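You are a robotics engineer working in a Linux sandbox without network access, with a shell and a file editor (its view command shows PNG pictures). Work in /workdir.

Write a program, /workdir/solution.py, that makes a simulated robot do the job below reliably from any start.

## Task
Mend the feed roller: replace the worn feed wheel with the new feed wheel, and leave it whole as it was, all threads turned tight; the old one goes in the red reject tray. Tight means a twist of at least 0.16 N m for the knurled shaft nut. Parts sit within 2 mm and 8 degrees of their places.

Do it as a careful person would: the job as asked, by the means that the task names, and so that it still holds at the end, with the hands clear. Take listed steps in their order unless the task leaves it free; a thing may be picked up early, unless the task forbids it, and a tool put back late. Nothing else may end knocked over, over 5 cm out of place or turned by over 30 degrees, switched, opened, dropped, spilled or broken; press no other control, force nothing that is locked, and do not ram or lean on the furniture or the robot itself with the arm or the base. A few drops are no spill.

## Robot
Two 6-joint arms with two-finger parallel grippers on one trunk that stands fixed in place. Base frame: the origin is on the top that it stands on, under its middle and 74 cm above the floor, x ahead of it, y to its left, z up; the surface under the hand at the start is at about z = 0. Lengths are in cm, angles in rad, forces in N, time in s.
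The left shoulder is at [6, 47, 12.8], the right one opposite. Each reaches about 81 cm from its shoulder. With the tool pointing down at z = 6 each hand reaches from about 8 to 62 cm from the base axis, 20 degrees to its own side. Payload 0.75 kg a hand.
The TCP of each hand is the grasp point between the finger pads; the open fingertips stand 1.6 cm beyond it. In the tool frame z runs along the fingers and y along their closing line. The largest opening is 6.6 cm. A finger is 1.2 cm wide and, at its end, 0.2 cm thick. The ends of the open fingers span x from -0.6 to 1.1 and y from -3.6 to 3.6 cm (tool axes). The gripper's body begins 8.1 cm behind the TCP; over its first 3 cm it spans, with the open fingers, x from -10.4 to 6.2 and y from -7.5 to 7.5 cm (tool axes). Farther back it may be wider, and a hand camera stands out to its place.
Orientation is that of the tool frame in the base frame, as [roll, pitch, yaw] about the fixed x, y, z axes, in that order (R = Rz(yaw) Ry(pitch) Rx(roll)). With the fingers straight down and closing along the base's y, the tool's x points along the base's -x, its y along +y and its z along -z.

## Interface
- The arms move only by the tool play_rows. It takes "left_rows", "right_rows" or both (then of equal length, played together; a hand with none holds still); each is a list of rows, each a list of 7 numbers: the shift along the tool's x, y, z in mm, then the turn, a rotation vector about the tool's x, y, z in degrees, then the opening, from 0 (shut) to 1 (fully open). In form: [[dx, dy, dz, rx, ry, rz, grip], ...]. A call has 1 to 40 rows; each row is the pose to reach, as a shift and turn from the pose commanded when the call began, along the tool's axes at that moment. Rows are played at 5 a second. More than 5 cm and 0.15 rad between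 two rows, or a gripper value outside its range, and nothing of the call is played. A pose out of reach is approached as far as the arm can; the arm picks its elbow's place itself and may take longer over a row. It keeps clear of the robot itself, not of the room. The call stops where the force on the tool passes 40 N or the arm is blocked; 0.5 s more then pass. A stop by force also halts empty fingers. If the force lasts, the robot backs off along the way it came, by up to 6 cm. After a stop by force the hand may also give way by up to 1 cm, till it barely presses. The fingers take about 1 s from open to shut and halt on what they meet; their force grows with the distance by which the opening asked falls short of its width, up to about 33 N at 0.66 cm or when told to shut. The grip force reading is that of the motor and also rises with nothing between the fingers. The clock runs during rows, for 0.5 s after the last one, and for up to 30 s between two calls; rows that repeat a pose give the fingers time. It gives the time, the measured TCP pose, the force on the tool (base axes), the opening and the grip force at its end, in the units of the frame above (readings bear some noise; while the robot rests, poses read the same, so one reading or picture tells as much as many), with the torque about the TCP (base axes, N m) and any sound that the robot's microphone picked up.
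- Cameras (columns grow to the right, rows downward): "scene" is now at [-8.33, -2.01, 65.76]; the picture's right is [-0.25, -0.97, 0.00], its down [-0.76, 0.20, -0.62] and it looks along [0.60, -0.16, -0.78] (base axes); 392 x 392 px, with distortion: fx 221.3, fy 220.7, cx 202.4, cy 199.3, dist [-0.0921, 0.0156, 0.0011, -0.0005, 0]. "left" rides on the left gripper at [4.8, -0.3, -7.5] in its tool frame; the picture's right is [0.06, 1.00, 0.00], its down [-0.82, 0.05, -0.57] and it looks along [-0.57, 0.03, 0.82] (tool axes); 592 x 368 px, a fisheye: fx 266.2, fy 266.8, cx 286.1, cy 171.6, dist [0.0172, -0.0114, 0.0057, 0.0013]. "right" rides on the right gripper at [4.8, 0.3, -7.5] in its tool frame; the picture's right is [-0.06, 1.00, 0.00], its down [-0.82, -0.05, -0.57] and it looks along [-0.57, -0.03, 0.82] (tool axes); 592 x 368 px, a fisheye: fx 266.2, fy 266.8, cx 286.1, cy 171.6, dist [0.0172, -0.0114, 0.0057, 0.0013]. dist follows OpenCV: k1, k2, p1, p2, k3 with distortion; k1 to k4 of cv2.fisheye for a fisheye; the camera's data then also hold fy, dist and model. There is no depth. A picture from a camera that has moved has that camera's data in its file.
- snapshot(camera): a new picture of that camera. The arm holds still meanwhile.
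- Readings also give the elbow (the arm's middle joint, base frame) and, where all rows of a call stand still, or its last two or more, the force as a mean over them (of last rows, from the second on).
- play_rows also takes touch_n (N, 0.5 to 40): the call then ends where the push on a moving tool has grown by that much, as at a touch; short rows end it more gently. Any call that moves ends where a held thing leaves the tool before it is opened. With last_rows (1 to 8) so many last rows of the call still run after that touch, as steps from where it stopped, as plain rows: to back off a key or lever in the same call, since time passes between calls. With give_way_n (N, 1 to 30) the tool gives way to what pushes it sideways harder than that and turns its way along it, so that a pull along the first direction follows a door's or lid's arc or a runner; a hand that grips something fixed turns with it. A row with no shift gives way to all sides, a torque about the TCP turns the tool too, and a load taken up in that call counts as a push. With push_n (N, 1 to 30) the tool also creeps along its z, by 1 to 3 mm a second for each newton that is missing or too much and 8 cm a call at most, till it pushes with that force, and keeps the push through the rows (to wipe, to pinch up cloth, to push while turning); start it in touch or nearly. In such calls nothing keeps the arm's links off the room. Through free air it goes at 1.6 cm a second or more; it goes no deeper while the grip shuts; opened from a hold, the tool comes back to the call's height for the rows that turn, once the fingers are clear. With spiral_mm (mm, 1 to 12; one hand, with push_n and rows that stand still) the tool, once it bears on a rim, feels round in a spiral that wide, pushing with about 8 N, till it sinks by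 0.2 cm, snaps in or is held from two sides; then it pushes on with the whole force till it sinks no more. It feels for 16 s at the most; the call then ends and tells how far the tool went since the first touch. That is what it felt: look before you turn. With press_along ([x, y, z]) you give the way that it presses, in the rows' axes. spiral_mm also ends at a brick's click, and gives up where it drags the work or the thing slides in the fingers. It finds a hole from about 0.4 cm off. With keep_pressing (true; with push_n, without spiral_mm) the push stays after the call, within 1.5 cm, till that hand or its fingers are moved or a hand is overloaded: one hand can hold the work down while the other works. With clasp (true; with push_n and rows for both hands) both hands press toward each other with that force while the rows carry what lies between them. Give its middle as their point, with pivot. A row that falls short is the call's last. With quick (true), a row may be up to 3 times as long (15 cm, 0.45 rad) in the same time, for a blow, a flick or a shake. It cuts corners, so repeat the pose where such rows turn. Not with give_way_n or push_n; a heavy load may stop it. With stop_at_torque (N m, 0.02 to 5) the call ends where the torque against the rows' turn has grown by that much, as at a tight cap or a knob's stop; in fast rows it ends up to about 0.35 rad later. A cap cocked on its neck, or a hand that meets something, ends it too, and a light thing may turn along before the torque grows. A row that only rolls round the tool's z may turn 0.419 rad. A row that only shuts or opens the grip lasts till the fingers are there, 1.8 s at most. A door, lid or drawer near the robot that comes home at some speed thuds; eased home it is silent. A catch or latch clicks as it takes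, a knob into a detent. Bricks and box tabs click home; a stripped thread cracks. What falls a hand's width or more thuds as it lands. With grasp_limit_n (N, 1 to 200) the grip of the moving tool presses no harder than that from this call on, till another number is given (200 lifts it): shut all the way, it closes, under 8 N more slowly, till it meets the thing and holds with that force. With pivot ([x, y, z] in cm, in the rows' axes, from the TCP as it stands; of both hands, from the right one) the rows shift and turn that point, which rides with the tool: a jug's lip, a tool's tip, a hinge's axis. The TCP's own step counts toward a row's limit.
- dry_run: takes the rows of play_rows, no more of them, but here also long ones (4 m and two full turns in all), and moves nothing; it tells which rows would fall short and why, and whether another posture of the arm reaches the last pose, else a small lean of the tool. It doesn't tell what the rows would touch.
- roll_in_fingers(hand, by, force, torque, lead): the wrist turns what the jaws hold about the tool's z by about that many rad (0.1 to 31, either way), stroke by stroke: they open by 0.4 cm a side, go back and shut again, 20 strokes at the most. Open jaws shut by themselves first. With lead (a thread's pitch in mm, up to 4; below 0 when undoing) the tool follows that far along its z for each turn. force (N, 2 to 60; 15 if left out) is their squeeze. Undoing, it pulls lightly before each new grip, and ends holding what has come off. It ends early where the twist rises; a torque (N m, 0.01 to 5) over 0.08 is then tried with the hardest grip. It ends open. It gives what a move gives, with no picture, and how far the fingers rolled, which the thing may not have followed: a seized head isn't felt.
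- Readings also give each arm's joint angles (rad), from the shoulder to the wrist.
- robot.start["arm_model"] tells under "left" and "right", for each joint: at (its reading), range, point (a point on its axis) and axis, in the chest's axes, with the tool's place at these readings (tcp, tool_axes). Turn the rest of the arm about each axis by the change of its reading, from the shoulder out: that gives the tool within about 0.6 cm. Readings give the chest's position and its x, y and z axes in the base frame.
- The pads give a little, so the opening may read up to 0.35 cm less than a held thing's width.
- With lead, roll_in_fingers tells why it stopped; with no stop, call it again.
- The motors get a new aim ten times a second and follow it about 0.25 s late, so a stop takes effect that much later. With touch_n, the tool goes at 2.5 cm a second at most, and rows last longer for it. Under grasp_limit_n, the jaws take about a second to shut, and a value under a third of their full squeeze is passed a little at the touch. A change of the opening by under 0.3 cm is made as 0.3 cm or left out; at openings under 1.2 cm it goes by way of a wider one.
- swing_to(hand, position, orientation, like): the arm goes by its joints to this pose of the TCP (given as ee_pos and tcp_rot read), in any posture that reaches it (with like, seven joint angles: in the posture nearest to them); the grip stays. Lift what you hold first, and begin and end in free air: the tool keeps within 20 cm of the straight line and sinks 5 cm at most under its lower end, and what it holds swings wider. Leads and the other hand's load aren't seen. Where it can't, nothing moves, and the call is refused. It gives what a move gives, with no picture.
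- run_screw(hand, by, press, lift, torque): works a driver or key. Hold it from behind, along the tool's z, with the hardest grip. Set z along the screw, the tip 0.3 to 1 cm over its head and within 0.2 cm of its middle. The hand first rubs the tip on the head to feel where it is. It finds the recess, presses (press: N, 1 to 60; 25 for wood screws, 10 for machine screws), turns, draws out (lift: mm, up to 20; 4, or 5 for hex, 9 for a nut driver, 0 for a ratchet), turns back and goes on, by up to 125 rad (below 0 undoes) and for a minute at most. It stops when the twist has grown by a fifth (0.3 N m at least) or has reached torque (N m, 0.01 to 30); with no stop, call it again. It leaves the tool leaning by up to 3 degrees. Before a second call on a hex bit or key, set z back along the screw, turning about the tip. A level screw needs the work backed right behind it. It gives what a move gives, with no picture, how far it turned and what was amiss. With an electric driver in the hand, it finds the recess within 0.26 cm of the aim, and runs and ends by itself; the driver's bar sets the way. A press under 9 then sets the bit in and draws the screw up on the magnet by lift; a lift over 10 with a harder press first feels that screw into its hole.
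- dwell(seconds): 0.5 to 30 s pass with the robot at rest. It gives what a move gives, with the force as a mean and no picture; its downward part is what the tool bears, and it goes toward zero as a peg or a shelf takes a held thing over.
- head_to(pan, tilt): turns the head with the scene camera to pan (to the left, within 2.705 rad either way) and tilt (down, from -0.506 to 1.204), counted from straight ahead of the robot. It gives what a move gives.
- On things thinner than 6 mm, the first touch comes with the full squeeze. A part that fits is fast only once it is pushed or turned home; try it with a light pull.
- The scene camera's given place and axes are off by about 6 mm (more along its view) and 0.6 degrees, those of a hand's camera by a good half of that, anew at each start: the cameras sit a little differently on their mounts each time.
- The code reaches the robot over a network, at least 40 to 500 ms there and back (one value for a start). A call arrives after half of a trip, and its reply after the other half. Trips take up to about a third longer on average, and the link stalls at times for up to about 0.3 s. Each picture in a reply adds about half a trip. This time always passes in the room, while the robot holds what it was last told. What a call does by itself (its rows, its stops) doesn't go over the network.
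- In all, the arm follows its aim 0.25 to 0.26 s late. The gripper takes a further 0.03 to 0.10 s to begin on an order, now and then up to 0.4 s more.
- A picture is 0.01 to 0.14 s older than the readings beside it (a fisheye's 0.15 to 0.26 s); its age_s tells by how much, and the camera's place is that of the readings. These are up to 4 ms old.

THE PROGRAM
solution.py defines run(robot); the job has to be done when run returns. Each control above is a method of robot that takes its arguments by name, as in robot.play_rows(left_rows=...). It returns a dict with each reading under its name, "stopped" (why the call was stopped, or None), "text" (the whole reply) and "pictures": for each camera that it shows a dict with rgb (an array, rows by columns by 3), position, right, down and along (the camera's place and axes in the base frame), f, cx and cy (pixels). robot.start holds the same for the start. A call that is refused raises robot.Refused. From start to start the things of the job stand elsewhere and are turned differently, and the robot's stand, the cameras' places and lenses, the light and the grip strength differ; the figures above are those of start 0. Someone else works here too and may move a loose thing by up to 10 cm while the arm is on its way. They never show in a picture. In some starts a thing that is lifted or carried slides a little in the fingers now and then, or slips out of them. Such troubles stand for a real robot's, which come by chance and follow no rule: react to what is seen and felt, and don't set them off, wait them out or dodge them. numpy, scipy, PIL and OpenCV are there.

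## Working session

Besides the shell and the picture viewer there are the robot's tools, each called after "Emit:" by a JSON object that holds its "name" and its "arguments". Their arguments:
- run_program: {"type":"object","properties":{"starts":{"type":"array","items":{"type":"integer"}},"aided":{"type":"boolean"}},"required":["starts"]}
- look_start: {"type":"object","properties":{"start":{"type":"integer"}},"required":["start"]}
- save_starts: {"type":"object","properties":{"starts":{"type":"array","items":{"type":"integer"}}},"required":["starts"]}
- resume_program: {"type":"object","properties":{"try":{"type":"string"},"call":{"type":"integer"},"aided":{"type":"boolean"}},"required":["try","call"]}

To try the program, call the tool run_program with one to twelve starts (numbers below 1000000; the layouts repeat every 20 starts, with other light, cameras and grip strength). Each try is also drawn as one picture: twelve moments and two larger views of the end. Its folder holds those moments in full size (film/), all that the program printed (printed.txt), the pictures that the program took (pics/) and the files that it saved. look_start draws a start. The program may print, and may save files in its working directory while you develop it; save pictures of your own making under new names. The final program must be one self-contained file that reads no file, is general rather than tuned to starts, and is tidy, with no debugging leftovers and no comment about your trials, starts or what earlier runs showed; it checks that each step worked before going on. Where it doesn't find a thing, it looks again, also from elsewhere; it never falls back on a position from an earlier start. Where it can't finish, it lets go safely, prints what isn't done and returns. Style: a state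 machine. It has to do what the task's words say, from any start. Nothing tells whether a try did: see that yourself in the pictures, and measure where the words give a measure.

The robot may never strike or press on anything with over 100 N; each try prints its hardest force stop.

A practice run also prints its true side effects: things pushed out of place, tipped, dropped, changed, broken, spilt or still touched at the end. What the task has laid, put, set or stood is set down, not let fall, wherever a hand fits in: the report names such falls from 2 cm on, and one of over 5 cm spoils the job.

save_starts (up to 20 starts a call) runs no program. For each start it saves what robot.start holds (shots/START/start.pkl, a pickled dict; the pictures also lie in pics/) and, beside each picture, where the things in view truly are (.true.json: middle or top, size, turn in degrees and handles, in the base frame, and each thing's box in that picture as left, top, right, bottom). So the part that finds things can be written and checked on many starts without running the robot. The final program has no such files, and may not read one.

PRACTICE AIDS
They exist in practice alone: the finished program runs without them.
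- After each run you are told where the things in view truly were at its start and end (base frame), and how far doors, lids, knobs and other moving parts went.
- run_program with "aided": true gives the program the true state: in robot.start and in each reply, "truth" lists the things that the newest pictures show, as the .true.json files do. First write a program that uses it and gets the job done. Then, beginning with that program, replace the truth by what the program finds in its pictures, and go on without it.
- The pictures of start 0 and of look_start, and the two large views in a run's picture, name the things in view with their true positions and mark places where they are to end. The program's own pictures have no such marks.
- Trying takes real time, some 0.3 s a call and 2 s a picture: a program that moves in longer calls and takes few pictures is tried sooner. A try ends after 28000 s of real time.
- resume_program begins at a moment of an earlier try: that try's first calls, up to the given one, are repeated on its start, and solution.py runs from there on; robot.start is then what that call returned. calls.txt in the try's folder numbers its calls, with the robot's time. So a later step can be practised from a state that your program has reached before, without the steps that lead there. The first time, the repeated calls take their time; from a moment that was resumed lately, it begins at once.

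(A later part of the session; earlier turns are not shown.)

```bash
cd /workdir && cat src/c_things.py src/d_arm.py
```

```text
# ---------------------------------------------------------------- the things of the job


@dataclass
class Zone:
    """A ring at some height of a thing that shows a paint, or that does not."""
    paint: str
    height: float
    inner: np.ndarray
    outer: np.ndarray
    wanted: bool = True


@dataclass(eq=False)
class Kind:
    """A sort of thing, modelled about its middle."""
    name: str
    solids: list
    zones: list
    width: float = 0.0          # across the place where it is gripped
    tips: float = 0.0           # height of the gripping fingertips above its foot
    key: np.ndarray = None      # the bore, where that has to line up with the shaft
    period: float = rad(60)     # the steps in which it may be turned on the shaft
    repeat: float = 0.0         # the turn from one of its teeth to the next
    round: bool = True
    gone: float = 0.6           # the share of bare bench in its place that shows it to be gone

    @property
    def half(self):
        return max(solid.top for solid in self.solids)

    @property
    def radius(self):
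        return max(solid.outline.max() for solid in self.solids)

    def height_at(self, tilt):
        """How high its middle is above what it stands on, when it is tilted."""
        return self.solids[0].outline.max() * math.sin(tilt) + self.half * abs(math.cos(tilt))

    def absence(self, picture, seen):
        """How much bare bench a picture shows where it would be at a pose in the camera's frame."""
        return picture.paint_at("wood", apply(seen, self.solids[0].rims(0.82)))

    def likeness(self, picture, seen):
        """How well the colours agree with such a pose."""
        face, side = self.zones[0], np.sign(inv(seen)[2, 3])
        points = circuit((face.inner + face.outer) / 2, side * face.height)[::15]
        return min(1.0, 1.5 * picture.paint_at(face.paint, apply(seen, points))) * (1 - self.absence(picture, seen))**2


def ring(paint, height, inner, outer, wanted=True):
    return Zone(paint, height, disc(inner), disc(outer), wanted)


def toothed(count, root, tip, first):
    flank = np.clip((1 - abs(wrap(ANGLES - first, 2 * math.pi / count)) * count / math.pi) / 0.84, 0, 1)
    return root + (tip - root) * flank**2.1


HEXAGON = polygon([0.89] * 6, rad(30))
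DOUBLE_D = np.minimum(disc(0.81), polygon([9, 0.6, 9, 0.6]))
HUB = Solid(disc(1.71), -1.2, 1.2, "any", counts=(40, 0))

WHEEL = Kind("feed wheel", [Solid(disc(2.495), -1.12, 1.12, "orange", disc(1.71), 0.12, (64, 0)), HUB],
             [ring("orange", 1.2, 1.85, 2.3), ring("grey", 1.2, 1.15, 1.6), ring("orange", 0, 3.4, 4, False)],
             width=5.0, tips=0.75, key=HEXAGON)
WORN_WHEEL = Kind("worn feed wheel", [Solid(disc(2.45), -1.13, 1.13, "brown", disc(1.71), counts=(0, 0)), HUB],
                  [ring("brown", 1.2, 1.85, 2.25), ring("grey", 1.2, 1.15, 1.6)], width=4.9, tips=0.9)
SPACER = Kind("spacer", [Solid(disc(1.5), -0.8, 0.8, "dark", disc(1.06), 0.08, (48, 16))],
              [ring("black", 0.8, 1.1, 1.45), ring("black", 0, 2.1, 2.6, False), ring("grey", 0.8, 0.7, 1.0, False)],
              width=3.0, tips=0.45)
BEARING = Kind("bearing", [Solid(disc(1.75), -0.55, 0.55, "any", disc(1.5), counts=(0, 0)),
                           Solid(disc(1.5), -0.55, 0.55, "dark", disc(1.04), counts=(48, 36)),
                           Solid(disc(1.04), -0.55, 0.55, "any", disc(0.78), counts=(0, 0))],
               [ring("black", 0.55, 1.12, 1.42), ring("black", 0.55, 1.6, 2.2, False),
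                ring("wood", 0.55, 0.8, 1.7, False), ring("black", 0.55, 0.75, 0.95, False)],
               width=3.5, tips=0.2)
SPROCKET = Kind("sprocket", [Solid(toothed(14, 2.33, 2.76, rad(2.2)), -0.8, -0.35, "dark", DOUBLE_D, counts=(150, 0)),
                             Solid(disc(1.5), -0.35, 0.8, "dark", DOUBLE_D, counts=(0, 0))],
                [ring("black", 0, 1.1, 2.1), ring("black", -0.6, 3.1, 3.6, False)],
                width=3.0, tips=0.75, key=DOUBLE_D, period=math.pi, repeat=2 * math.pi / 14)
NUT = Kind("nut", [Solid(disc(1.5), -0.7, 0.7, "any", disc(0.51), 0.075, (48, 16))],
           [ring("gold", 0.7, 0.7, 1.3), ring("gold", 0, 2.1, 2.6, False)], width=3.0, tips=0.4, period=0.0)

# A fall may leave a part upside down, which matters for these two. The sprocket is then gripped by its teeth.
UPTURNED_SPROCKET = Kind("upturned sprocket",
                         [Solid(toothed(14, 2.33, 2.76, 0), 0.35, 0.8, "dark", DOUBLE_D, counts=(150, 0)),
                          Solid(disc(1.5), -0.8, 0.35, "dark", DOUBLE_D, counts=(0, 0))],
                         SPROCKET.zones, width=5.55, tips=0.4, repeat=SPROCKET.repeat)
UPTURNED_NUT = replace(NUT, name="upturned nut")
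RIGHTED = {UPTURNED_SPROCKET: SPROCKET, UPTURNED_NUT: NUT}

TRAY_SIDES = polygon([5.0, 6.5, 5.0, 6.5])
TRAY_WALLS = Solid(TRAY_SIDES, -1.5, 1.5, "red", TRAY_SIDES - 0.6, counts=(0, 0))
TRAY_FLOOR = 0.4
TRAY = Kind("reject tray", [Solid(TRAY_SIDES, -1.5, 1.5, "red", counts=(80, 0))],
            [Zone("red", 1.5, disc(0), TRAY_SIDES - 0.5), Zone("red", 0, TRAY_SIDES + 1.5, TRAY_SIDES + 3, False)],
            round=False, gone=0.25)

# The roller, about the foot of its shaft: the fixed pieces, and the parts with the heights of their middles.
BASE = [Solid(polygon([3.95, 4.45, 3.95, 4.45]), 0, 1.2, "blue", rounding=0.2, counts=(64, 0)),
        Solid(polygon([1.175, 6.665, 1.175, 6.665]), 0, 0.83, "blue", rounding=0.05, counts=(80, 0))]
SHAFT = [Solid(disc(2.3), 1.2, 3.3, "blue", counts=(0, 0)),
         Solid(disc(1.75), 3.3, 4.4, "grey", counts=(0, 0)),
         Solid(disc(0.9), 4.4, 14.7, "grey", counts=(0, 0)),
         Solid(disc(0.72), 14.7, 17.45, "grey", counts=(0, 0)),
         Solid(disc(0.4), 17.45, 18.4, "grey", counts=(0, 0))]
STACK = [(WHEEL, 5.6), (SPACER, 7.6), (WHEEL, 9.6), (SPACER, 11.6), (WHEEL, 13.6), (BEARING, 15.4),
         (SPROCKET, 16.8), (NUT, 18.3)]
ROLLER_ZONES = [ring("blue", 1.2, 2.8, 3.8), ring("wood", 9.6, 0, 1.8, False), ring("black", 16.4, 0, 2.4)]
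SHAFT_TOP = 18.4
STEPS = (SHAFT_TOP, 17.45, 15.85, 14.75)    # the tops of the shaft's thread, flats, round and hexagon
PITCH = 0.15
FLAT = rad(6)       # the greatest tilt of a thing that counts as lying flat


def only(paints, solids):
    """The edges of these solids that bound one of these paints."""
    def edges(eye):
        points, normals, found = visible_edges(solids, eye)
        keep = np.isin(found, paints)
        return points[keep], normals[keep], found[keep]
    return edges


def fit_thing(picture, kind, guess, spread, reaches=(8, 5, 3, 2, 2), others=()):
    """Fits a thing near a guessed pose in the camera's frame; the other solids are given in its own."""
    turns = np.linspace(-0.5, 0.5, 5)[1:] * kind.repeat if kind.repeat else [0.0]
    spread = (*spread, 0.2 if kind.repeat or not kind.round else 0.01)
    fits = [fit_edges(picture, lambda eye: visible_edges(kind.solids, eye, others),
                      guess @ upright(0, 0, 0, turn), spread, reaches) for turn in turns]
    return replace(max(fits, key=lambda fit: fit.count), kind=kind)


def best_of(picture, fits):
    """The best of some fits of things, or None if none of them convinces."""
    fits = [fit for fit in fits if fit.support > 0.45 and fit.count >= 14 and (fit.kind.round or fit.share > 0.5)
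            and fit.kind.likeness(picture, fit.pose) > 0.3]
    return max(fits, key=lambda fit: fit.count * fit.support, default=None)


def keyed(picture, kind, seen):
    """A pose in the camera's frame, turned about its axis to the way the bore is seen to lie."""
    if kind.key is None:
        return seen
    turns = np.arange(0, kind.period - 1e-6, kind.repeat or rad(1))
    rim, tangents = trace(kind.key, 60)
    strength = []
    for turn in turns:
        frame = seen @ upright(0, 0, kind.half, turn)
        pixels = picture.project(apply(frame, rim))
        along = unit(picture.project(apply(frame, rim + 0.01 * tangents)) - pixels)
        strength.append(np.tanh(picture.edge_strength("any", pixels, along[:, ::-1] * (1, -1), np.zeros(1))).mean())
    if kind.repeat:
        turn = turns[np.argmax(strength)]
    else:
        peak = np.maximum(np.array(strength) - np.percentile(strength, 70), 0) ** 2
        turn = np.angle((peak * np.exp(2j * math.pi * turns / kind.period)).sum()) * kind.period / (2 * math.pi)
    return seen @ upright(0, 0, 0, wrap(turn, kind.period))


def fit_near(picture, kind, guess):
    """Fits a thing near a guessed pose in the base frame; one that lies flat is kept so."""
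    seen = inv(picture.camera) @ guess
    flat = (0.6, 0.6, 0.004 * norm(seen[:3, 3]) + 0.05, 0.008, 0.008)
    spread = flat if tilt_of(guess) < FLAT else (0.4, 0.4, 0.4, 0.1, 0.1)
    return fit_thing(picture, kind, seen, spread, (10, 7, 4, 3, 2, 2))


def fit_tilted(picture, kind, point, floor):
    """Fits a part that leans or stands on its edge where the picture shows a point."""
    fits = []
    for tilt in np.radians([25, 55, 90]):
        middle = picture.on_ray(point, floor + kind.height_at(tilt))
        for toward in np.radians(np.arange(0, 180 if tilt > 1.5 else 360, 45)):
            guess = pose(middle, (tilt * math.cos(toward), tilt * math.sin(toward), 0))
            fit = fit_thing(picture, kind, inv(picture.camera) @ guess, (0.8, 0.8, 0.8, 0.3, 0.3), (12, 8, 5, 3, 2))
            place = picture.camera @ fit.pose
            if -0.6 < place[2, 3] - floor - kind.height_at(tilt_of(place)) < 1.8:
                fits.append(fit)
    return fits


# ---------------------------------------------------------------- the bench

CELL = 0.25
CORNER = np.array([0.0, -70.0])
GRID = CORNER + CELL * np.stack(np.meshgrid(np.arange(300), np.arange(380), indexing="ij"), -1)


def bench_pixels(picture, height, every=1):
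    """Where the picture shows the bench's cells, taken at a height."""
    cells = GRID[::every, ::every]
    return picture.project(apply(inv(picture.camera), np.dstack([cells, np.full(cells.shape[:2], height)])))


def spot(picture, zones, height, yaws=(0.0,), least=0.2, most=4):
    """The likeliest poses of a thing whose middle is at this height, best first."""
    scores = np.ones((len(yaws), *GRID.shape[:2]), np.float32)
    for zone in zones:
        pixels = bench_pixels(picture, height + zone.height)
        seen = np.float32(picture.shows(pixels))
        shown = sample(picture.maps[zone.paint], pixels)
        shown = (shown if zone.wanted else 1 - shown) * seen
        span = CELL * np.arange(-int(zone.outer.max() / CELL), int(zone.outer.max() / CELL) + 1)
        radius, direction = np.hypot(span[:, None], span), np.arctan2(span, span[:, None])
        for score, yaw in zip(scores, yaws):
            index = np.rint(wrap(direction - yaw) * 360 / math.pi).astype(int)
            kernel = np.float32((radius >= zone.inner[index]) & (radius <= zone.outer[index]))
            kernel /= kernel.sum()
            covered = cv2.filter2D(seen, -1, kernel, borderType=cv2.BORDER_CONSTANT)
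            matched = cv2.filter2D(shown, -1, kernel, borderType=cv2.BORDER_CONSTANT)
            score *= matched / np.maximum(covered, 0.6 if zone.wanted else 0.3)
    best, places = scores.max(0), []
    while len(places) < most and best.max() > least:
        cell = np.unravel_index(best.argmax(), best.shape)
        places.append(upright(*GRID[cell], height, yaws[scores[:, cell[0], cell[1]].argmax()]))
        best[norm(GRID - GRID[cell], axis=-1) < 3] = 0
    return places


def spot_flat(picture, kind):
    return spot(picture, kind.zones, kind.half, (0.0,) if kind.round else np.radians(np.arange(0, 180, 15)))


def spot_lumps(picture, kind):
    """Places where something no bigger than a part has bare bench about it."""
    zones = [ring("wood", 0, 0, 0.8 * kind.radius, False), ring("wood", 0, kind.radius + 1, kind.radius + 2)]
    return spot(picture, zones, kind.half, least=0.3, most=3)


class Bench:
    """How high things may stand on the bench: a place is known free where wood was seen behind it."""
    LEVELS = (24, 20, 16, 13, 10, 8, 6, 4.5, 3, 1.5, 0)
    UNSEEN = 28.0
    MARGINS = (0.0, 0.5, 1.0, 1.5, 2.0)

    def __init__(self):
        self.cells = GRID[::2, ::2]
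        self.heights = np.full(self.cells.shape[:2], self.UNSEEN, np.float32)

    def carve(self, picture):
        bare = cv2.erode(cv2.medianBlur(picture.maps["wood"], 5), np.ones((3, 3)))
        for level in self.LEVELS:
            if level < picture.camera[2, 3] - 6:
                pixels = bench_pixels(picture, level, 2)
                free = picture.shows(pixels) & (sample(bare, pixels) > 0.6)
                self.heights[free] = np.minimum(self.heights[free], level)

    def block(self, place):
        self.heights[encloses(place, disc(4), self.cells)] = 4

    def showing(self, things, gone=()):
        """A copy on which known things take the place of what was seen about them; those gone leave none."""
        other = copy.deepcopy(self)
        for place, solids in (*things, *gone):
            other.heights[encloses(place, np.max([solid.outline for solid in solids], 0) + 1, self.cells)] = 0
        for place, solids in things:
            for solid in solids:
                covered = encloses(place, solid.outline, self.cells) & ~encloses(place, solid.bore, self.cells)
                other.heights[covered] = np.maximum(other.heights[covered], place[2, 3] + solid.top)
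        return other

    def gauge(self):
        """A function that tells how far points stay clear, up to the widest margin."""
        grown = np.array([cv2.dilate(self.heights, cv2.getStructuringElement(cv2.MORPH_ELLIPSE, (2 * k + 1,) * 2))
                          for k in range(len(self.MARGINS))])
        grown = np.where(grown > 0, grown + np.minimum(self.MARGINS, 1.0)[:, None, None], -1)

        def room(points):
            row, column = np.clip(np.rint((points[:, :2] - CORNER) / (2 * CELL)).astype(int),
                                  0, np.array(self.heights.shape) - 1).T
            touching = (points[:, 2] < grown[:, row, column]).sum(1)
            if touching[0]:
                return -math.inf
            return 0.5 * (touching[1:] == 0).sum() - 0.4 * math.tanh(touching.sum() / 200)
        return room


# ---------------------------------------------------------------- the arm and its hand

DOWN = np.diag([-1.0, 1.0, -1.0, 1.0])
TIP = 1.6               # the fingertips' end along the tool's z
PAD = 0.2               # where the pads hold a part best, along the tool's x
FULL_OPENING = 6.6
APPROACH = 6.5          # how far over its goal on the bench the hand stops for a look
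CRUISE = 23.5           # the TCP's height at which a held part passes over the shaft
HIGH = 32.0             # and that at which it passes over everything
MOUNT = pose((4.785, 0.31, -7.42), (-0.4695, -0.4975, 1.5755))

# A finger's straight edges as its camera sees them, from the pad's plane: two ends and the outer side.
FINGER_EDGES = np.array([[(-0.13, 0, TIP), (-1.5, 0.38, -2), (0, -1, 0)],
< truncated lines 293-332 >
...7, 7))))


def hand_points(width):
    """Points over the undersides of the fingers, the camera and the gripper's body, in the tool's frame."""
    def sheet(x0, x1, y0, y1, z):
        x, y = np.meshgrid(np.linspace(x0, x1, int(x1 - x0) + 2), np.linspace(y0, y1, int(y1 - y0) + 2))
        points = np.stack([x.ravel(), y.ravel(), np.full(x.size, z)], 1)
        return np.vstack([points, points * (1, -1, 1)])
    half = width / 2
    return np.vstack([sheet(-0.6, 1.1, half, half + 0.5, TIP), sheet(-1, 1.3, half, half + 1.2, 0.2),
                      sheet(-1.8, 2, half, half + 2.5, -1.5), sheet(-2.8, 2.8, half, half + 4.2, -3.8),
                      sheet(3.5, 7, 0, 2.5, -6), sheet(-10.4, 6.2, 0, 7.5, -8.1), sheet(-4, 6.2, 0, 4, -15)])


class Kinematics:
    """The right arm's six moving joints."""
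    MOVING = [0, 1, 3, 4, 5, 6]

    def __init__(self, start):
        model = start["arm_model"]["right"]
        chest = pose(start["chest position"], Rotation.from_matrix(np.transpose(start["chest axes"])).as_rotvec())
        self.home = np.array(model["at"])[self.MOVING]
        self.limits = np.array(model["range"])[self.MOVING]
        self.limits[3], self.limits[4, 0] = (-1.3, 1.3), 0.35     # a wrist that is nearly straight may flip
        self.points = apply(chest, model["point"])[self.MOVING]
        self.axes = unit(np.array(model["axis"]) @ chest[:3, :3].T)[self.MOVING]
        self.tool = chest @ pose(model["tcp"], Rotation.from_matrix(np.transpose(model["tool_axes"])).as_rotvec())
        self.shoulder = self.points[1]
        self.span = norm(self.points[2] - self.points[1]) + norm(self.points[4] - self.points[2])
        self.wrist = apply(inv(self.tool), self.points[4])

    def chain(self, joints):
        """The tool's pose, and each joint's place and axis."""
        frame, points, axes = np.eye(4), [], []
        for point, axis, angle in zip(self.points, self.axes, joints - self.home):
            points.append(apply(frame, point))
            axes.append(frame[:3, :3] @ axis)
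            turn = pose(turn=axis * angle)
            turn[:3, 3] = point - turn[:3, :3] @ point
            frame = frame @ turn
        return frame @ self.tool, np.array(points), np.array(axes)

    def forward(self, joints):
        return self.chain(joints)[0]

    def inverse(self, target, joints):
        joints = np.array(joints, float)
        for _ in range(25):
            tool, points, axes = self.chain(joints)
            error = (step_between(tool, target).reshape(2, 3) @ tool[:3, :3].T).ravel()
            change = np.linalg.solve(np.vstack([np.cross(axes, tool[:3, 3] - points).T, axes.T]), error)
            joints += change * min(1.0, 0.4 / max(abs(change).max(), 1e-9))
            if abs(change).max() < 1e-5:
                break
        return joints

    def bearing(self, point):
        """The direction from the shoulder to a point."""
        return math.atan2(point[1] - self.shoulder[1], point[0] - self.shoulder[0])

    def heading(self, tool):
        """The tool's yaw, counted within the half turns either side of the arm that the wrist allows."""
        ahead = self.bearing(apply(tool, self.wrist))
        return ahead + wrap(yaw_of(tool @ DOWN) - ahead)

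    def reach(self, tool):
        """The joint angles for a pose, or None where it is not well within reach."""
        stretch = apply(tool, self.wrist) - self.shoulder
        if norm(stretch) > self.span - 0.9 or norm(stretch[:2]) < 16:
            return None
        ahead = self.bearing(apply(tool, self.wrist))
        joints = self.inverse(tool, [ahead, 0, 1.3, 0, 1.8, ahead - self.heading(tool)])
        within = (joints > self.limits[:, 0] + 0.07) & (joints < self.limits[:, 1] - 0.07)
        return joints if within.all() and np.allclose(self.forward(joints), tool, atol=0.01) else None

    def above(self, tool, by):
        """A pose that much higher than another, drawn toward the shoulder as far as reach demands."""
        raised, inward = shifted(tool, by * UP), unit((self.shoulder - tool[:3, 3]) * (1, 1, 0))
        drawn = (shifted(raised, distance * inward) for distance in range(25))
        return next((other for other in drawn if self.reach(other) is not None), raised)

    def overhead(self, tool):
        """The pose from where the hand may go across: high, and hanging straight down from where the wrist was."""
        hanging = hand_pose((*apply(tool, self.wrist)[:2], tool[2, 3]), yaw_of(tool @ DOWN))
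        return self.above(hanging, max(0.0, CRUISE - tool[2, 3]))

    def between(self, first, last, stride, turn):
        """Poses along the straight way between two, turning the way round that the wrist can."""
        yaws = [self.heading(end) for end in (first, last)]
        leans = [Rotation.from_matrix((upright(0, 0, 0, -yaw) @ end @ DOWN)[:3, :3]).as_rotvec()
                 for yaw, end in zip(yaws, (first, last))]
        ends = np.array([np.r_[end[:3, 3], yaw, lean] for end, yaw, lean in zip((first, last), yaws, leans)])
        change = ends[1] - ends[0]
        count = math.ceil(max(norm(change[:3]) / stride, norm(change[3:]) / turn, 1))
        return [upright(*at[:4]) @ pose(turn=at[4:]) @ DOWN for at in np.linspace(*ends, count + 1)[1:]]

    def sweep(self, tool, width):
        """Points under the hand and the forearm at a pose and on the way down to it; None if it is out of reach."""
        joints = self.reach(tool)
        if joints is None:
            return None
        near = self.above(tool, np.clip(CRUISE - tool[2, 3], 0, APPROACH))
        way = [near, *self.between(near, self.overhead(near), 5, 0.25)]
        if any(self.reach(other) is None for other in way):
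            return None
        elbow, wrist = self.chain(joints)[1][[2, 4]]
        side = unit(np.cross(elbow - wrist, UP))
        forearm = [wrist + share * (elbow - wrist) + across * side - 3.2 * UP
                   for share in np.linspace(0, 0.6, 16) for across in np.linspace(-3, 3, 7)]
        return np.vstack([forearm] + [apply(other, hand_points(width)) for other in (tool, *way)])


class Arm:
    """Moves the right hand to true poses: it makes up for the joints' zero errors, sag and friction."""

    def __init__(self, robot):
        self.robot = robot
        self.kinematics = Kinematics(robot.start)
        self.zeros = np.zeros(6)
        self.mount = MOUNT
        self.bench_colour = None
        self.read(robot.start)
        self.opening = min(1.0, self.width / FULL_OPENING)
        self.rebase()

    def read(self, reply):
        self.reply = reply
        self.width = reply["right_width"]
        measured = pose(reply["right_ee_pos"], Rotation.from_euler("xyz", reply["right_tcp_rot"]).as_rotvec())
        self.joints = self.kinematics.inverse(measured, np.array(reply["right_joint angles"])[Kinematics.MOVING])

    def lead(self, joints, ways):
        """How far a command has to lead the joints to move them these ways (-1 to 1; 0 holds them)."""
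        lever = norm((self.kinematics.chain(joints)[1][4] - self.kinematics.shoulder)[:2])
        sag = np.array([0, 4 - 0.57 * lever, -7, 0, 0, 0])
        friction = np.array([3.2, 7.6 + 0.28 * lever, 6.4, 3, 3.4, 3.3])
        return 1e-3 * (sag + ways * friction)

    def rebase(self):
        """Starts afresh from the measured joints. After a stop the robot commands a pose near them."""
        self.goal, self.ways, self.anchored = self.joints, np.zeros(6), False
        self.command = self.joints + 0.6 * self.lead(self.joints, self.ways)

    def anchor(self):
        """Makes the commanded pose known again, by a swing to where the hand is. It needs free air."""
        if self.anchored:
            return
        command, like = self.goal + self.lead(self.goal, self.ways), np.zeros(7)
        tool, like[Kinematics.MOVING] = self.kinematics.forward(command), command
        try:
            self.anchored = self.call("swing_to", hand="right", position=tool[:3, 3].tolist(), like=like.tolist(),
                                      orientation=Rotation.from_matrix(tool[:3, :3]).as_euler("xyz").tolist())
        except self.robot.Refused:
            return
        self.command = command if self.anchored else self.command

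    def call(self, name, **arguments):
        """Returns whether the call ran to its end."""
        self.read(getattr(self.robot, name)(**arguments))
        if self.reply["stopped"]:
            self.rebase()
        return not self.reply["stopped"]

    def tool_at(self, joints):
        return self.kinematics.forward(joints + self.zeros)

    def joints_for(self, tool, near):
        return self.kinematics.inverse(tool, near + self.zeros) - self.zeros

    @property
    def tool(self):
        return self.tool_at(self.joints)

    @property
    def aim(self):
        return self.tool_at(self.goal)

    def twist(self):
        """The torque with which the hand is turning something clockwise, from two readings."""
        first = self.reply["right_moment"][2]
        self.call("dwell", seconds=0.5)
        return (first + self.reply["right_moment"][2]) / 2

    def play(self, commands, width=None, **options):
        """Plays rows of joint angles."""
        self.opening = self.opening if width is None else min(1.0, width / FULL_OPENING)
        for first in range(0, len(commands), 40):
            origin, batch = self.kinematics.forward(self.command), commands[first:first + 40]
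            steps = [step_between(origin, self.kinematics.forward(joints)) for joints in batch]
            rows = [np.r_[10 * step[:3], np.degrees(step[3:]), self.opening].tolist() for step in steps]
            self.command = batch[-1].copy()
            if not self.call("play_rows", right_rows=rows, **options):
                return False
        return True

    def move(self, *poses, stride=2.5, turn=0.11, **options):
        """Goes through poses, `stride` a row, and tells whether it got there. Each joint's command leads it by
        what its friction takes."""
        commands, reached = [self.command], self.joints
        for target in poses:
            for tool in self.kinematics.between(self.aim, target, stride, turn):
                self.goal = self.joints_for(tool, self.goal)
                self.ways, reached = np.clip(self.ways + (self.goal - reached) / 0.0012, -1, 1), self.goal
                command = self.goal + self.lead(self.goal, self.ways)
                step = step_between(self.kinematics.forward(commands[-1]), self.kinematics.forward(command))
                pieces = math.ceil(max(norm(step[:3]) / 4.5, norm(step[3:]) / 0.135, 1))
                commands += list(np.linspace(commands[-1], command, pieces + 1)[1:])
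        done = self.play(commands[1:], **options)
        if abs(self.goal - self.joints).max() > 0.5 or norm((self.aim - self.tool)[:3, 3]) > 4:
            self.rebase()
            return False
        return done

    def settle(self, tolerance=0.1, tries=5):
        """Brings the free hand onto its goal: it nudges the joints that are astray and holds the others."""
        for _ in range(tries):
            error = step_between(self.tool, self.aim)
            if norm(error[:2]) < tolerance and abs(error[2]) < 1.5 * tolerance and norm(error[3:]) < 0.012:
                return
            short = self.goal - self.joints
            astray = abs(short) > tolerance * np.array([0.012, 0.025, 0.025, 0.025, 0.025, 0.05])
            self.ways = np.sign(short) * astray
            aim = np.where(astray, self.goal, self.joints)
            if not self.play([aim + self.lead(aim, share * self.ways) for share in (0.7, 1.0)]):
                return

    def grip(self, width, force=200.0):
        self.opening = min(1.0, width / FULL_OPENING)
        return self.call("play_rows", right_rows=[[0, 0, 0, 0, 0, 0, self.opening]] * 2, grasp_limit_n=force)

    def roll(self, angle, rate=0.35, **options):
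        """Turns the last joint alone, clockwise as seen from above for a positive angle."""
        count = math.ceil(abs(angle) / rate)
        turn = np.array([0, 0, 0, 0, 0, angle])
        self.goal = self.goal + turn
        return self.play([self.command + turn * (i + 1) / count for i in range(count)], **options)

    def rest(self):
        for _ in range(6):
            before = self.joints
            self.call("dwell", seconds=0.5)
            if abs(self.joints - before).max() < 0.003:
                return

    def picture_from(self, shot):
        picture = Picture(shot, self.bench_colour)
        axes = Rotation.from_matrix(np.transpose([shot["right"], shot["down"], shot["along"]]))
        picture.joints = self.kinematics.inverse(pose(shot["position"], axes.as_rotvec()) @ inv(MOUNT), self.joints)
        picture.width = self.width
        self.bench_colour = picture.bench
        return self.placed(picture)

    def placed(self, picture):
        """Gives a picture the poses of tool and camera, as they are known by now."""
        picture.tool = self.tool_at(picture.joints)
        picture.camera = picture.tool @ self.mount
        hide_fingers(picture, self.mount, picture.width)
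        return picture

    def look(self):
        self.rest()
        return self.picture_from(self.robot.snapshot(camera="right")["pictures"]["right"])


class Calibration:
    """Finds the joints' zero errors, the camera's mount and the roller's place from sightings of
    the roller and of the fingers."""
    SPREAD = np.array([0.01, 0.015, 0.015, 0.04, 0.04, 0.04, 0.3, 0.3, 0.4, 0.006, 0.006, 0.006, 3, 3, 0.3])

    def __init__(self, arm):
        self.arm = arm
        self.values = np.zeros(15)
        self.origin = np.eye(4)
        self.sightings = []

    def roller_at(self, values):
        return self.origin @ upright(values[12], values[13], 0, values[14])

    @property
    def roller(self):
        return self.roller_at(self.values)

    def add(self, fit, joints=None):
        """Takes in a fit of the roller seen at these joint angles, or without them one of the fingers."""
        floor = (0.03, 0.03, 0.03, 0.0012, 0.0012, 0.001) if joints is not None else (0.06,) * 3 + (0.004,) * 3
        covariance = inv(fit.information + 1e-3 * np.eye(6)) + np.diag(np.square(floor))
        self.sightings.append((joints, fit.pose, np.linalg.cholesky(inv(covariance)).T))
        self.values = least_squares(self.misfit, self.values, x_scale=self.SPREAD).x
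        self.arm.zeros, self.arm.mount = self.values[:6], moved(MOUNT, self.values[6:12])

    def misfit(self, values):
        to_camera, errors = inv(moved(MOUNT, values[6:12])), [values / self.SPREAD]
        for joints, seen, weight in self.sightings:
            thing = np.eye(4)
            if joints is not None:
                thing = inv(self.arm.kinematics.forward(joints + values[:6])) @ self.roller_at(values)
            error = weight @ step_between(seen, to_camera @ thing)
            errors.append(error / (1 + error @ error / 20) ** 0.25)
        return np.concatenate(errors)
```

```bash
cd /workdir && cat src/e_scene.py
```

```text
# ---------------------------------------------------------------- what is known of the workplace


class Setback(Exception):
    """A step did not work."""


class Where(Enum):
    SEATED = auto()     # in its place on the shaft
    HANGING = auto()    # on the shaft, but not home
    HAND = auto()
    BENCH = auto()      # flat on the bench
    ASTRAY = auto()     # leaning, on its edge, upside down or on something else
    TRAY = auto()
    LOST = auto()       # to be looked for, first where it was last


@dataclass(eq=False)
class Thing:
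    kind: Kind
    where: Where
    seat: float = None          # the height of its middle on the shaft
    place: np.ndarray = None

    def __str__(self):
        return "the " + self.kind.name

    @property
    def lying(self):
        return self.where in (Where.BENCH, Where.ASTRAY, Where.TRAY)

    @property
    def looks(self):
        """The kinds that a picture may show it to be."""
        either_way = (SPROCKET, UPTURNED_SPROCKET)
        return either_way if self.kind in either_way else (self.kind,)


class Scene:
    """Keeps track of the roller, its parts, the tray and the free bench, from the hand's pictures."""

    def __init__(self, arm):
        self.arm = arm
        self.calibration = Calibration(arm)
        self.bench = Bench()
        self.stack = [Thing(kind, Where.SEATED, seat) for kind, seat in STACK]
        self.worn = Thing(WORN_WHEEL, Where.LOST)
        self.tray = Thing(TRAY, Where.LOST)
        self.things = [self.tray, self.worn, *self.stack]
        self.tight = True

    @property
    def roller(self):
        return self.calibration.roller

    def on_shaft(self, height):
        return self.roller @ upright(0, 0, height)

    def column(self):
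        """The shaft's solids and those of the parts that are seated on it."""
        return SHAFT + [solid.raised(part.seat) for part in self.things if part.where is Where.SEATED
                        for solid in part.kind.solids]

    def lying_parts(self, apart_from=None):
        return [(part.place, part.kind.solids) for part in self.things
                if part.lying and part not in (self.tray, apart_from)]

    def in_tray(self, place):
        return self.tray.lying and encloses(self.tray.place, TRAY_WALLS.bore, place[:3, 3])

    def floor_under(self, place):
        floors = [solid.top for solid in BASE if encloses(self.roller, solid.outline, place[:3, 3])]
        return TRAY_FLOOR if self.in_tray(place) else max(floors, default=0.0)

    # ------------------------------------------------------------ the roller

    def sight_fingers(self, picture):
        """Fits the open fingers in a picture and takes the fit into the calibration."""
        bare = copy.copy(picture)
        bare.hidden = 0 * picture.hidden
        fit = fit_edges(bare, finger_edges(picture.width), inv(self.arm.mount),
                        (0.35, 0.35, 0.45, 0.006, 0.006, 0.006), (24, 20, 14, 8, 5, 3, 2))
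        if fit.support > 0.75:
            self.calibration.add(fit)

    def find_roller(self, pictures):
        """Begins the calibration with the picture that shows the roller best, and tells whether one does."""
        self.calibration = calibration = Calibration(self.arm)
        for picture in pictures:
            self.sight_fingers(picture)
        edges = only(("blue", "orange"), BASE + self.column())
        fits = [(fit_edges(picture, edges, inv(picture.camera) @ place @ upright(0, 0, 0, yaw),
                           (1.5, 1.5, 1.5, 0.05, 0.05, 0.2), (14, 10, 6, 4, 2, 2)), picture)
                for picture in map(self.arm.placed, pictures)
                for place in spot(picture, ROLLER_ZONES, 0, least=0.1, most=2)
                for yaw in np.radians(np.arange(-90, 90, 30))]
        fits = [(fit, picture) for fit, picture in fits if fit.support > 0.4 and fit.count > 35]
        if fits:
            fit, picture = max(fits, key=lambda entry: entry[0].count * entry[0].support)
            found = picture.camera @ fit.pose
            calibration.origin = upright(*found[:2, 3], 0, yaw_of(found))
            calibration.add(fit, picture.joints)
        return bool(fits)

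    def sight_roller(self, picture, reaches=(4, 3, 2)):
        """Fits the roller in a picture and takes the fit into the calibration."""
        guess, solids = inv(picture.camera) @ self.roller, BASE + self.column()
        spread = np.array([1, 1, 1, 0.03, 0.03, 0.04]) * reaches[0] / 16
        fit = fit_edges(picture, only(("blue", "orange"), solids), guess, spread, reaches)
        fit = fit_edges(picture, only(("blue", "orange", "any"), solids), guess, spread, (2, 2), fit.pose)
        seen = fit.support > 0.4 and fit.count > 30
        if seen:
            self.calibration.add(fit, picture.joints)
        return seen

    def find_worn(self, pictures):
        """Finds the wheel whose tread has lost its colour; the new wheel then takes its place in the stack."""
        def orange(picture, seat):
            towards = unit((picture.camera - self.roller)[:3, 3] * (1, 1, 0))
            tread = circuit(disc(2.45), seat - 0.2)
            points = self.roller[:3, 3] + tread[tread @ towards > 2]
            return picture.paint_at("orange", apply(inv(picture.camera), points))
        shown = {wheel: np.mean([orange(self.arm.placed(picture), wheel.seat) for picture in pictures])
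                 for wheel in self.stack if wheel.kind is WHEEL}
        spare = min(shown, key=shown.get)
        if shown[spare] > 0.5 * np.median(list(shown.values())):
            raise Setback("no wheel on the roller looks worn")
        spare.where, self.worn.where, self.worn.seat = Where.LOST, Where.SEATED, spare.seat
        for part in self.things:
            if part.where is Where.SEATED:
                part.place = self.on_shaft(part.seat)

    def find_on_shaft(self, picture, part):
        """Looks for a part at its seat and on the steps of the shaft, and tells whether it is there."""
        kind = part.kind
        self.sight_roller(picture)
        self.arm.placed(picture)
        fits = [fit_thing(picture, kind, inv(picture.camera) @ self.on_shaft(height), (0.1, 0.1, 0.3, 0.03, 0.03),
                          others=[solid.raised(-height) for solid in SHAFT])
                for height in [part.seat] + [level + kind.half for level in STEPS if level > part.seat]]
        found = best_of(picture, fits)
        if found is None:
            return False
        height = (picture.camera @ found.pose)[2, 3]
        home = abs(height - part.seat) < 0.35 and (self.tight or kind is not NUT)
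        part.place = self.on_shaft(part.seat if home else height)
        part.where = Where.SEATED if home else Where.HANGING
        return True

    # ------------------------------------------------------------ the loose things

    def take_in(self, picture):
        """Maps the bench that a picture shows, and notes which things are no longer where they lay."""
        self.bench.carve(picture)
        for thing in self.things:
            if thing.lying and thing.kind.absence(picture, inv(picture.camera) @ thing.place) > thing.kind.gone:
                thing.where = Where.LOST

    def without_others(self, picture, thing):
        return picture.hiding([(self.roller, self.column()), *self.lying_parts(thing)])

    def leads(self, picture, thing):
        """The places within reach where a picture may show a thing, the likeliest first."""
        picture, kind = self.without_others(picture, thing), thing.kind
        places = spot_flat(picture, kind) + (spot_lumps(picture, kind) if kind.round else [])
        return [place for place in places if 9 < norm((place[:3, 3] - self.arm.kinematics.shoulder)[:2]) < 76]

    def guess(self, pictures, thing):
        """Notes where some pictures show a thing best, as the place to look for it."""
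        fits = [(fit_near(picture, thing.kind, lead), picture) for picture in pictures
                for lead in spot_flat(self.without_others(picture, thing), thing.kind)]
        if fits:
            fit, picture = max(fits, key=lambda entry: entry[0].count * entry[0].support)
            thing.place = picture.camera @ fit.pose

    def recognise(self, picture, thing, near):
        """Looks for a thing about a place, flat or else tilted, and tells whether it is there."""
        kind = thing.kind
        leads = [(lead, self.floor_under(lead)) for lead in self.leads(picture, thing)
                 if apart(lead, near) < kind.radius + 3]
        picture = self.without_others(picture, thing)
        guesses = [upright(*picture.on_ray(lead[:3, 3], floor + kind.half), yaw_of(lead)) for lead, floor in leads]
        found = best_of(picture, [fit_near(picture, look, guess) for guess in guesses for look in thing.looks])
        if found is None and kind.round:
            found = best_of(picture, [fit for lead, floor in leads[:3] for look in thing.looks
                                      for fit in fit_tilted(picture, look, lead[:3, 3], floor)])
        return self.note(picture, thing, found)

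    def confirm(self, picture, part):
        """Measures a part where it is thought to lie, and tells whether it is there."""
        picture = self.without_others(picture, part)
        return self.note(picture, part, best_of(picture, [fit_near(picture, look, part.place) for look in part.looks]))

    def note(self, picture, thing, fit):
        if fit is None:
            thing.where = Where.LOST
            return False
        place = picture.camera @ fit.pose
        if fit.kind is NUT and place[:3, 2] @ thing.place[:3, 2] < -0.5:
            place = place @ DOWN    # its faces look alike: on its edge, it faces the way that it was stood
        flat = tilt_of(place) < FLAT
        thing.kind, thing.place = fit.kind, upright(*place[:3, 3], yaw_of(place)) if flat else place
        if thing is self.worn and self.in_tray(place):
            thing.where = Where.TRAY
        elif flat and self.floor_under(place) == 0 and thing.kind not in RIGHTED:
            thing.where = Where.BENCH
        else:
            thing.where = Where.ASTRAY
        return True

    # ------------------------------------------------------------ room for the hand

    def surroundings(self, taken=None):
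        """The bench with the known things on it, but for a part that is to be taken."""
        things = [(self.roller, BASE + self.column()), *self.lying_parts(taken)]
        if self.tray.lying:
            things.append((self.tray.place, [TRAY_WALLS]))
        return self.bench.showing(things, [] if taken is None else [(taken.place, taken.kind.solids)])

    def roomiest(self, options, width, taken=None):
        """Of some poses of the tool, each with its cost, the one with the most room for its cost."""
        gauge, best, score = self.surroundings(taken).gauge(), None, -math.inf
        for cost, tool in sorted(options, key=lambda option: option[0]):
            if Bench.MARGINS[-1] - cost <= score:
                break
            points = self.arm.kinematics.sweep(tool, width)
            if points is not None and gauge(points) - cost > score:
                best, score = tool, gauge(points) - cost
        if best is None:
            raise Setback("the hand has no room")
        return best

    def parking_spots(self):
        """Free spots of the bench with their costs: those near the roller and far from all else cost least."""
        clear = 2 * CELL * ndimage.distance_transform_edt(self.surroundings().heights < 1)[::4, ::4].ravel()
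        points = self.bench.cells[::4, ::4].reshape(-1, 2)
        reach = norm(points - self.arm.kinematics.shoulder[:2], axis=1)
        costs = 0.03 * norm(points - self.roller[:2, 3], axis=1) + 0.12 * np.maximum(0, 6.5 - clear)
        return [(costs[i], points[i]) for i in np.argsort(costs) if clear[i] > 4 and 22 < reach[i] < 50][:60]

    def tray_spots(self):
        return [(0.1 * abs(along), apply(self.tray.place, (0, along, 0))[:2]) for along in (0, -1.5, 1.5)]
```

```bash
cd /workdir && sed -n 1,290p src/f_job.py
```

```text
# ---------------------------------------------------------------- the job

GAP = 1.7               # how much wider than a part the fingers open
STROKE = 5.0            # the wrist's turn in one stroke at the nut
NUT_FREE = SHAFT_TOP + NUT.half     # the nut's height as it leaves its thread
TIGHT = 0.30            # the twist to be read at the nut: 0.16 N m, the wrist's friction and a margin
PATIENCE = 8            # how often a step is begun with one thing
TURNS = np.radians(np.arange(-160, 161, 20))
LEANS = np.radians(np.arange(-42, 43, 7))

# Views over the bench: the TCP's distance and direction from the shoulder, and the hand's turn and lean.
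OVERVIEWS = [(30, 35, -75, 0), (30, 55, 75, 0), (22, 45, 0, 0), (41, 45, 0, 5),
             (38, 20, 0, 0), (38, 68, 0, 0), (42, 35, -60, 0), (42, 55, 60, 0)]
# Views of the roller: the TCP's distance from the shaft and its height, and the hand's turn.
ROLLER_VIEWS = [(7, 26, 55), (8, 19, 0), (3, 27, 0), (7, 24, -85), (9, 18, -45), (7, 26, -45), (2, 24, -35)]


class State(Enum):
    FIND_ROLLER = auto()
    CALIBRATE = auto()
    SURVEY = auto()
    CHOOSE = auto()
    SEARCH = auto()
    UNSCREW = auto()
    TAKE_OFF = auto()
    PARK = auto()
    DISCARD = auto()
    FETCH = auto()
    TURN_OVER = auto()
    PUT_ON = auto()
    SCREW_ON = auto()
    RUN_DOWN = auto()
    TIGHTEN = auto()
    INSPECT = auto()
    GIVE_UP = auto()
    WITHDRAW = auto()
    DONE = auto()


AFTER_SETBACK = {State.FIND_ROLLER: State.FIND_ROLLER, State.CALIBRATE: State.FIND_ROLLER,
                 State.GIVE_UP: State.WITHDRAW, State.WITHDRAW: State.DONE}


class Job:
    """The state machine. Each state is a method that returns the next; after a setback, CHOOSE starts
    afresh from where the things are known to be."""

    def __init__(self, robot):
        self.arm = Arm(robot)
        self.kinematics = self.arm.kinematics
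        self.scene = Scene(self.arm)
        self.home = self.arm.tool
        self.pictures = [self.arm.picture_from(robot.start["pictures"]["right"])]
        self.state = State.FIND_ROLLER
        self.visits = Counter()
        self.trouble = None     # the last setback
        self.thing = None       # the thing being dealt with
        self.hold = None        # its pose in the tool's frame while it is held
        self.misses = 0         # the setbacks since it was gripped

    def run(self):
        while self.state is not State.DONE:
            self.state = self.step()
        self.report()

    def step(self):
        self.visits[self.state, self.thing] += 1
        if self.state is not State.CHOOSE and self.visits[self.state, self.thing] > PATIENCE:
            return State.GIVE_UP
        try:
            return getattr(self, self.state.name.lower())()
        except (Setback, self.arm.robot.Refused, np.linalg.LinAlgError) as trouble:
            self.trouble = str(trouble)
            self.misses += 1
            return AFTER_SETBACK.get(self.state, State.CHOOSE)

    def report(self):
        undone = [f"{part} is not home on the shaft" for part in self.scene.stack if part.where is not Where.SEATED]
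        if self.scene.worn.where is not Where.TRAY:
            undone.append("the worn wheel is not in the reject tray")
        print(f"Not done: {'; '.join(undone)}. Last setback: {self.trouble}." if undone else "The roller is mended.")

    def favoured_turn(self):
        """The hand's turn to be preferred; it differs each time that a step is begun again."""
        return rad((0, 70, -70, 140, -140)[(self.visits[self.state, self.thing] - 1) % 5])

    # ------------------------------------------------------------ moving and looking

    def move(self, *poses, **options):
        done = self.arm.move(*poses, **options)
        self.check_held()
        return done

    def travel(self, target, width=None):
        """Goes up, across and down to a pose."""
        if self.hold is None and self.arm.opening == 0:
            self.arm.grip(self.arm.width + GAP)
        rise = self.kinematics.overhead(self.arm.aim)
        if not self.arm.anchored and self.move(rise):
            self.arm.anchor()
        if not self.move(rise, self.kinematics.overhead(target), target, width=width):
            raise Setback("the arm was stopped on its way")

    def look(self):
        picture = self.arm.look()
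        self.check_held()
        self.scene.take_in(picture)
        return picture

    def look_from(self, view):
        self.travel(view, FULL_OPENING)
        return self.look()

    def overviews(self):
        return [hand_pose(apply(upright(*self.kinematics.shoulder[:2], HIGH, rad(bearing)), (distance, 0, 0)),
                          rad(bearing + turn), rad(lean)) for distance, bearing, turn, lean in OVERVIEWS]

    def facing(self, place, distance, height, turn):
        """The tool's pose at a distance before a place, with the camera looking toward it."""
        yaw = self.kinematics.bearing(place[:3, 3]) + turn
        return hand_pose(apply(upright(*place[:2, 3], height, yaw), (-distance, 0, 0)), yaw)

    def view_of(self, place, heights):
        """A pose for looking at a place, from as low as there is room for."""
        options = []
        for height in (*heights, CRUISE, HIGH):
            for turn in TURNS:
                wanted = self.facing(place, 6, height, turn)
                tool = self.kinematics.above(wanted, 0)
                cost = 0.08 * height + 0.3 * abs(turn - self.favoured_turn()) + 0.1 * apart(tool, wanted)
                options.append((cost, tool))
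        return self.scene.roomiest(options, FULL_OPENING)

    def examine(self, thing, place):
        """Has a close look for a thing at a place, and tells whether it is there."""
        picture = self.look_from(self.view_of(place, (11, 15, 19) if thing.kind.round else ()))
        return self.scene.recognise(picture, thing, place)

    def examine_shaft(self, part):
        view = self.facing(self.scene.roller, 7, 20, 0.4 * self.favoured_turn() - rad(25))
        return self.scene.find_on_shaft(self.look_from(view), part)

    # ------------------------------------------------------------ holding

    def shut(self):
        self.arm.grip(0)
        if not -0.55 < self.arm.width - self.thing.kind.width < 0.2:
            self.thing.where = Where.LOST
            raise Setback(f"{self.thing} was not gripped")

    def begin_hold(self):
        self.hold, self.thing.where, self.misses = inv(self.arm.tool) @ self.thing.place, Where.HAND, 0

    def end_hold(self, where=Where.LOST):
        self.thing.place, self.thing.where, self.hold = self.arm.tool @ self.hold, where, None

    def check_held(self):
        if self.hold is not None and self.arm.width < self.thing.kind.width - 0.8:
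            self.end_hold()
            raise Setback(f"{self.thing} slipped from the fingers")

    def measure_hold(self, picture):
        """Finds the part's pose in the fingers anew, as it may have slid, and tells whether that worked."""
        kind, to_camera = self.thing.kind, inv(self.arm.mount)
        fit = fit_thing(picture, kind, to_camera @ self.hold, (0.3, 0.3, 0.3, 0.03, 0.03))
        for slide in (0.0, 0.5):
            other = fit_thing(picture, kind, to_camera @ shifted(self.hold, slide * UP), (0.4, 0.4, 0.4, 0.1, 0.1),
                              (14, 9, 5, 3, 2, 2))
            fit = other if other.count > 1.1 * fit.count else fit
        if fit.support > 0.5:
            self.hold = self.arm.mount @ keyed(picture, kind, fit.pose)
        return fit.support > 0.5

    def held_well(self):
        return self.misses < 2 and tilt_of(DOWN @ self.hold) < rad(4 if self.thing.kind is NUT else 12)

    def carrying(self, place):
        """The tool's pose that brings the held part to a place."""
        return place @ inv(self.hold)

    def foot(self):
        """The height of the held part's lowest point."""
        place = self.arm.tool @ self.hold
        return place[2, 3] - self.thing.kind.height_at(tilt_of(place))

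    # ------------------------------------------------------------ states: finding things

    def find_roller(self):
        first = 4 * ((self.visits[self.state, None] - 1) % 2)
        for view in self.overviews()[first:first + 4]:
            self.travel(view, FULL_OPENING)
            self.pictures.append(self.arm.look())
        if not self.scene.find_roller(self.pictures):
            raise Setback("the feed roller was not found")
        return State.CALIBRATE

    def calibrate(self):
        """Sights the roller from several sides, and sees which of its wheels is the worn one."""
        seen = []
        for distance, height, turn in ROLLER_VIEWS:
            self.travel(self.facing(self.scene.roller, distance, height, rad(turn)))
            self.pictures.append(self.arm.look())
            if self.scene.sight_roller(self.pictures[-1], (24, 16, 10, 6, 3, 2) if len(seen) < 3 else (10, 6, 3, 2)):
                seen.append(self.pictures[-1])
        if len(seen) < 5:
            raise Setback("the feed roller could not be measured")
        self.scene.find_worn(seen)
        return State.SURVEY

    def survey(self):
        """Maps the bench from the pictures so far, and sees where to look for the tray and the new wheel."""
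        for picture in self.pictures:
            self.scene.take_in(self.arm.placed(picture))
        for thing in self.scene.things:
            if thing.where is Where.LOST:
                self.scene.guess(self.pictures, thing)
        self.pictures = []
        return State.CHOOSE

    def search(self):
        """Looks for a lost thing where it was last, then about that place, then all over the bench."""
        thing, last, views, tried = self.thing, self.thing.place, self.overviews(), []
        if last is not None:
            at_shaft = last[2, 3] > 5 and apart(last, self.scene.roller) < 10
            if at_shaft and self.examine_shaft(thing) or self.examine(thing, last):
                return State.CHOOSE
            views.insert(0, self.view_of(last, ()))
        for view in views:
            for lead in self.scene.leads(self.look_from(view), thing):
                if all(apart(lead, other) > 3 for other in tried):
                    tried.append(lead)
                    if self.examine(thing, lead):
                        return State.CHOOSE
        raise Setback(f"{thing} was not found")

    # ------------------------------------------------------------ states: what comes next

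    def due(self):
        """The part whose turn it is: the topmost down to the worn wheel, then the lowest that is missing."""
        scene = self.scene
        if scene.worn.where is Where.SEATED:
            return max((part for part in scene.things if part.where is Where.SEATED), key=lambda part: part.seat)
        if scene.worn.where is not Where.TRAY:
            return scene.worn
        return next((part for part in scene.stack if part.where is not Where.SEATED), None)

    def choose(self):
        if self.hold is not None:
            if self.thing.kind in RIGHTED:
                return State.TURN_OVER if tilt_of(DOWN @ self.hold) > rad(30) else State.PARK
            if self.thing is not self.due() or not self.held_well():
                return State.PARK
            if self.thing is self.scene.worn:
                return State.DISCARD if self.scene.tray.lying else State.PARK
            return State.SCREW_ON if self.thing.kind is NUT else State.PUT_ON
        amiss = [thing for where in (Where.LOST, Where.HANGING, Where.ASTRAY)
                 for thing in self.scene.things if thing.where is where]
        self.thing = amiss[0] if amiss else self.due()
        if self.thing is None:
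            return State.INSPECT
        if self.thing.where is Where.LOST:
            return State.SEARCH
        if self.thing.lying:
            return State.FETCH
        return State.UNSCREW if self.thing.kind is NUT else State.TAKE_OFF

    # ------------------------------------------------------------ states: on the bench

    def fetch(self):
        """Takes a lying part up, across its axis and its teeth's tips, where the hand has the most room. One that
        is upturned is taken aslant."""
        part, kind, place = self.thing, self.thing.kind, self.thing.place
        slant = LEANS[-1] if kind in RIGHTED else 0.0
        ahead, axis, options = self.kinematics.bearing(place[:3, 3]), place[:3, 2], []
        first = yaw_of(place) + math.pi / 2 if tilt_of(place) < FLAT else math.atan2(axis[1], axis[0])
        for yaw in first + np.arange(0, 2 * math.pi - 0.01, kind.repeat or rad(15)):
            for lean in LEANS:
                tool = grasp_pose(kind, place, yaw, lean)
                if abs(tool[:3, 1] @ axis) < 0.15:
                    turn = wrap(yaw - ahead) - self.favoured_turn()
                    options.append((0.25 * abs(turn) + 3 * abs(tilt_of(DOWN @ inv(tool) @ place) - slant), tool))
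        part.where = Where.LOST
        grasp = self.scene.roomiest(options, kind.width + GAP, part)
        self.travel(self.kinematics.above(grasp, APPROACH), kind.width + GAP)
        if not self.scene.confirm(self.look(), part) or part.kind is not kind:
            raise Setback(f"{part} does not lie as it did")
        grasp = shifted(grasp, (part.place - place)[:3, 3])
        if not self.move(self.kinematics.above(grasp, 3), grasp, stride=0.8, touch_n=20.0):
            part.where = Where.LOST
```

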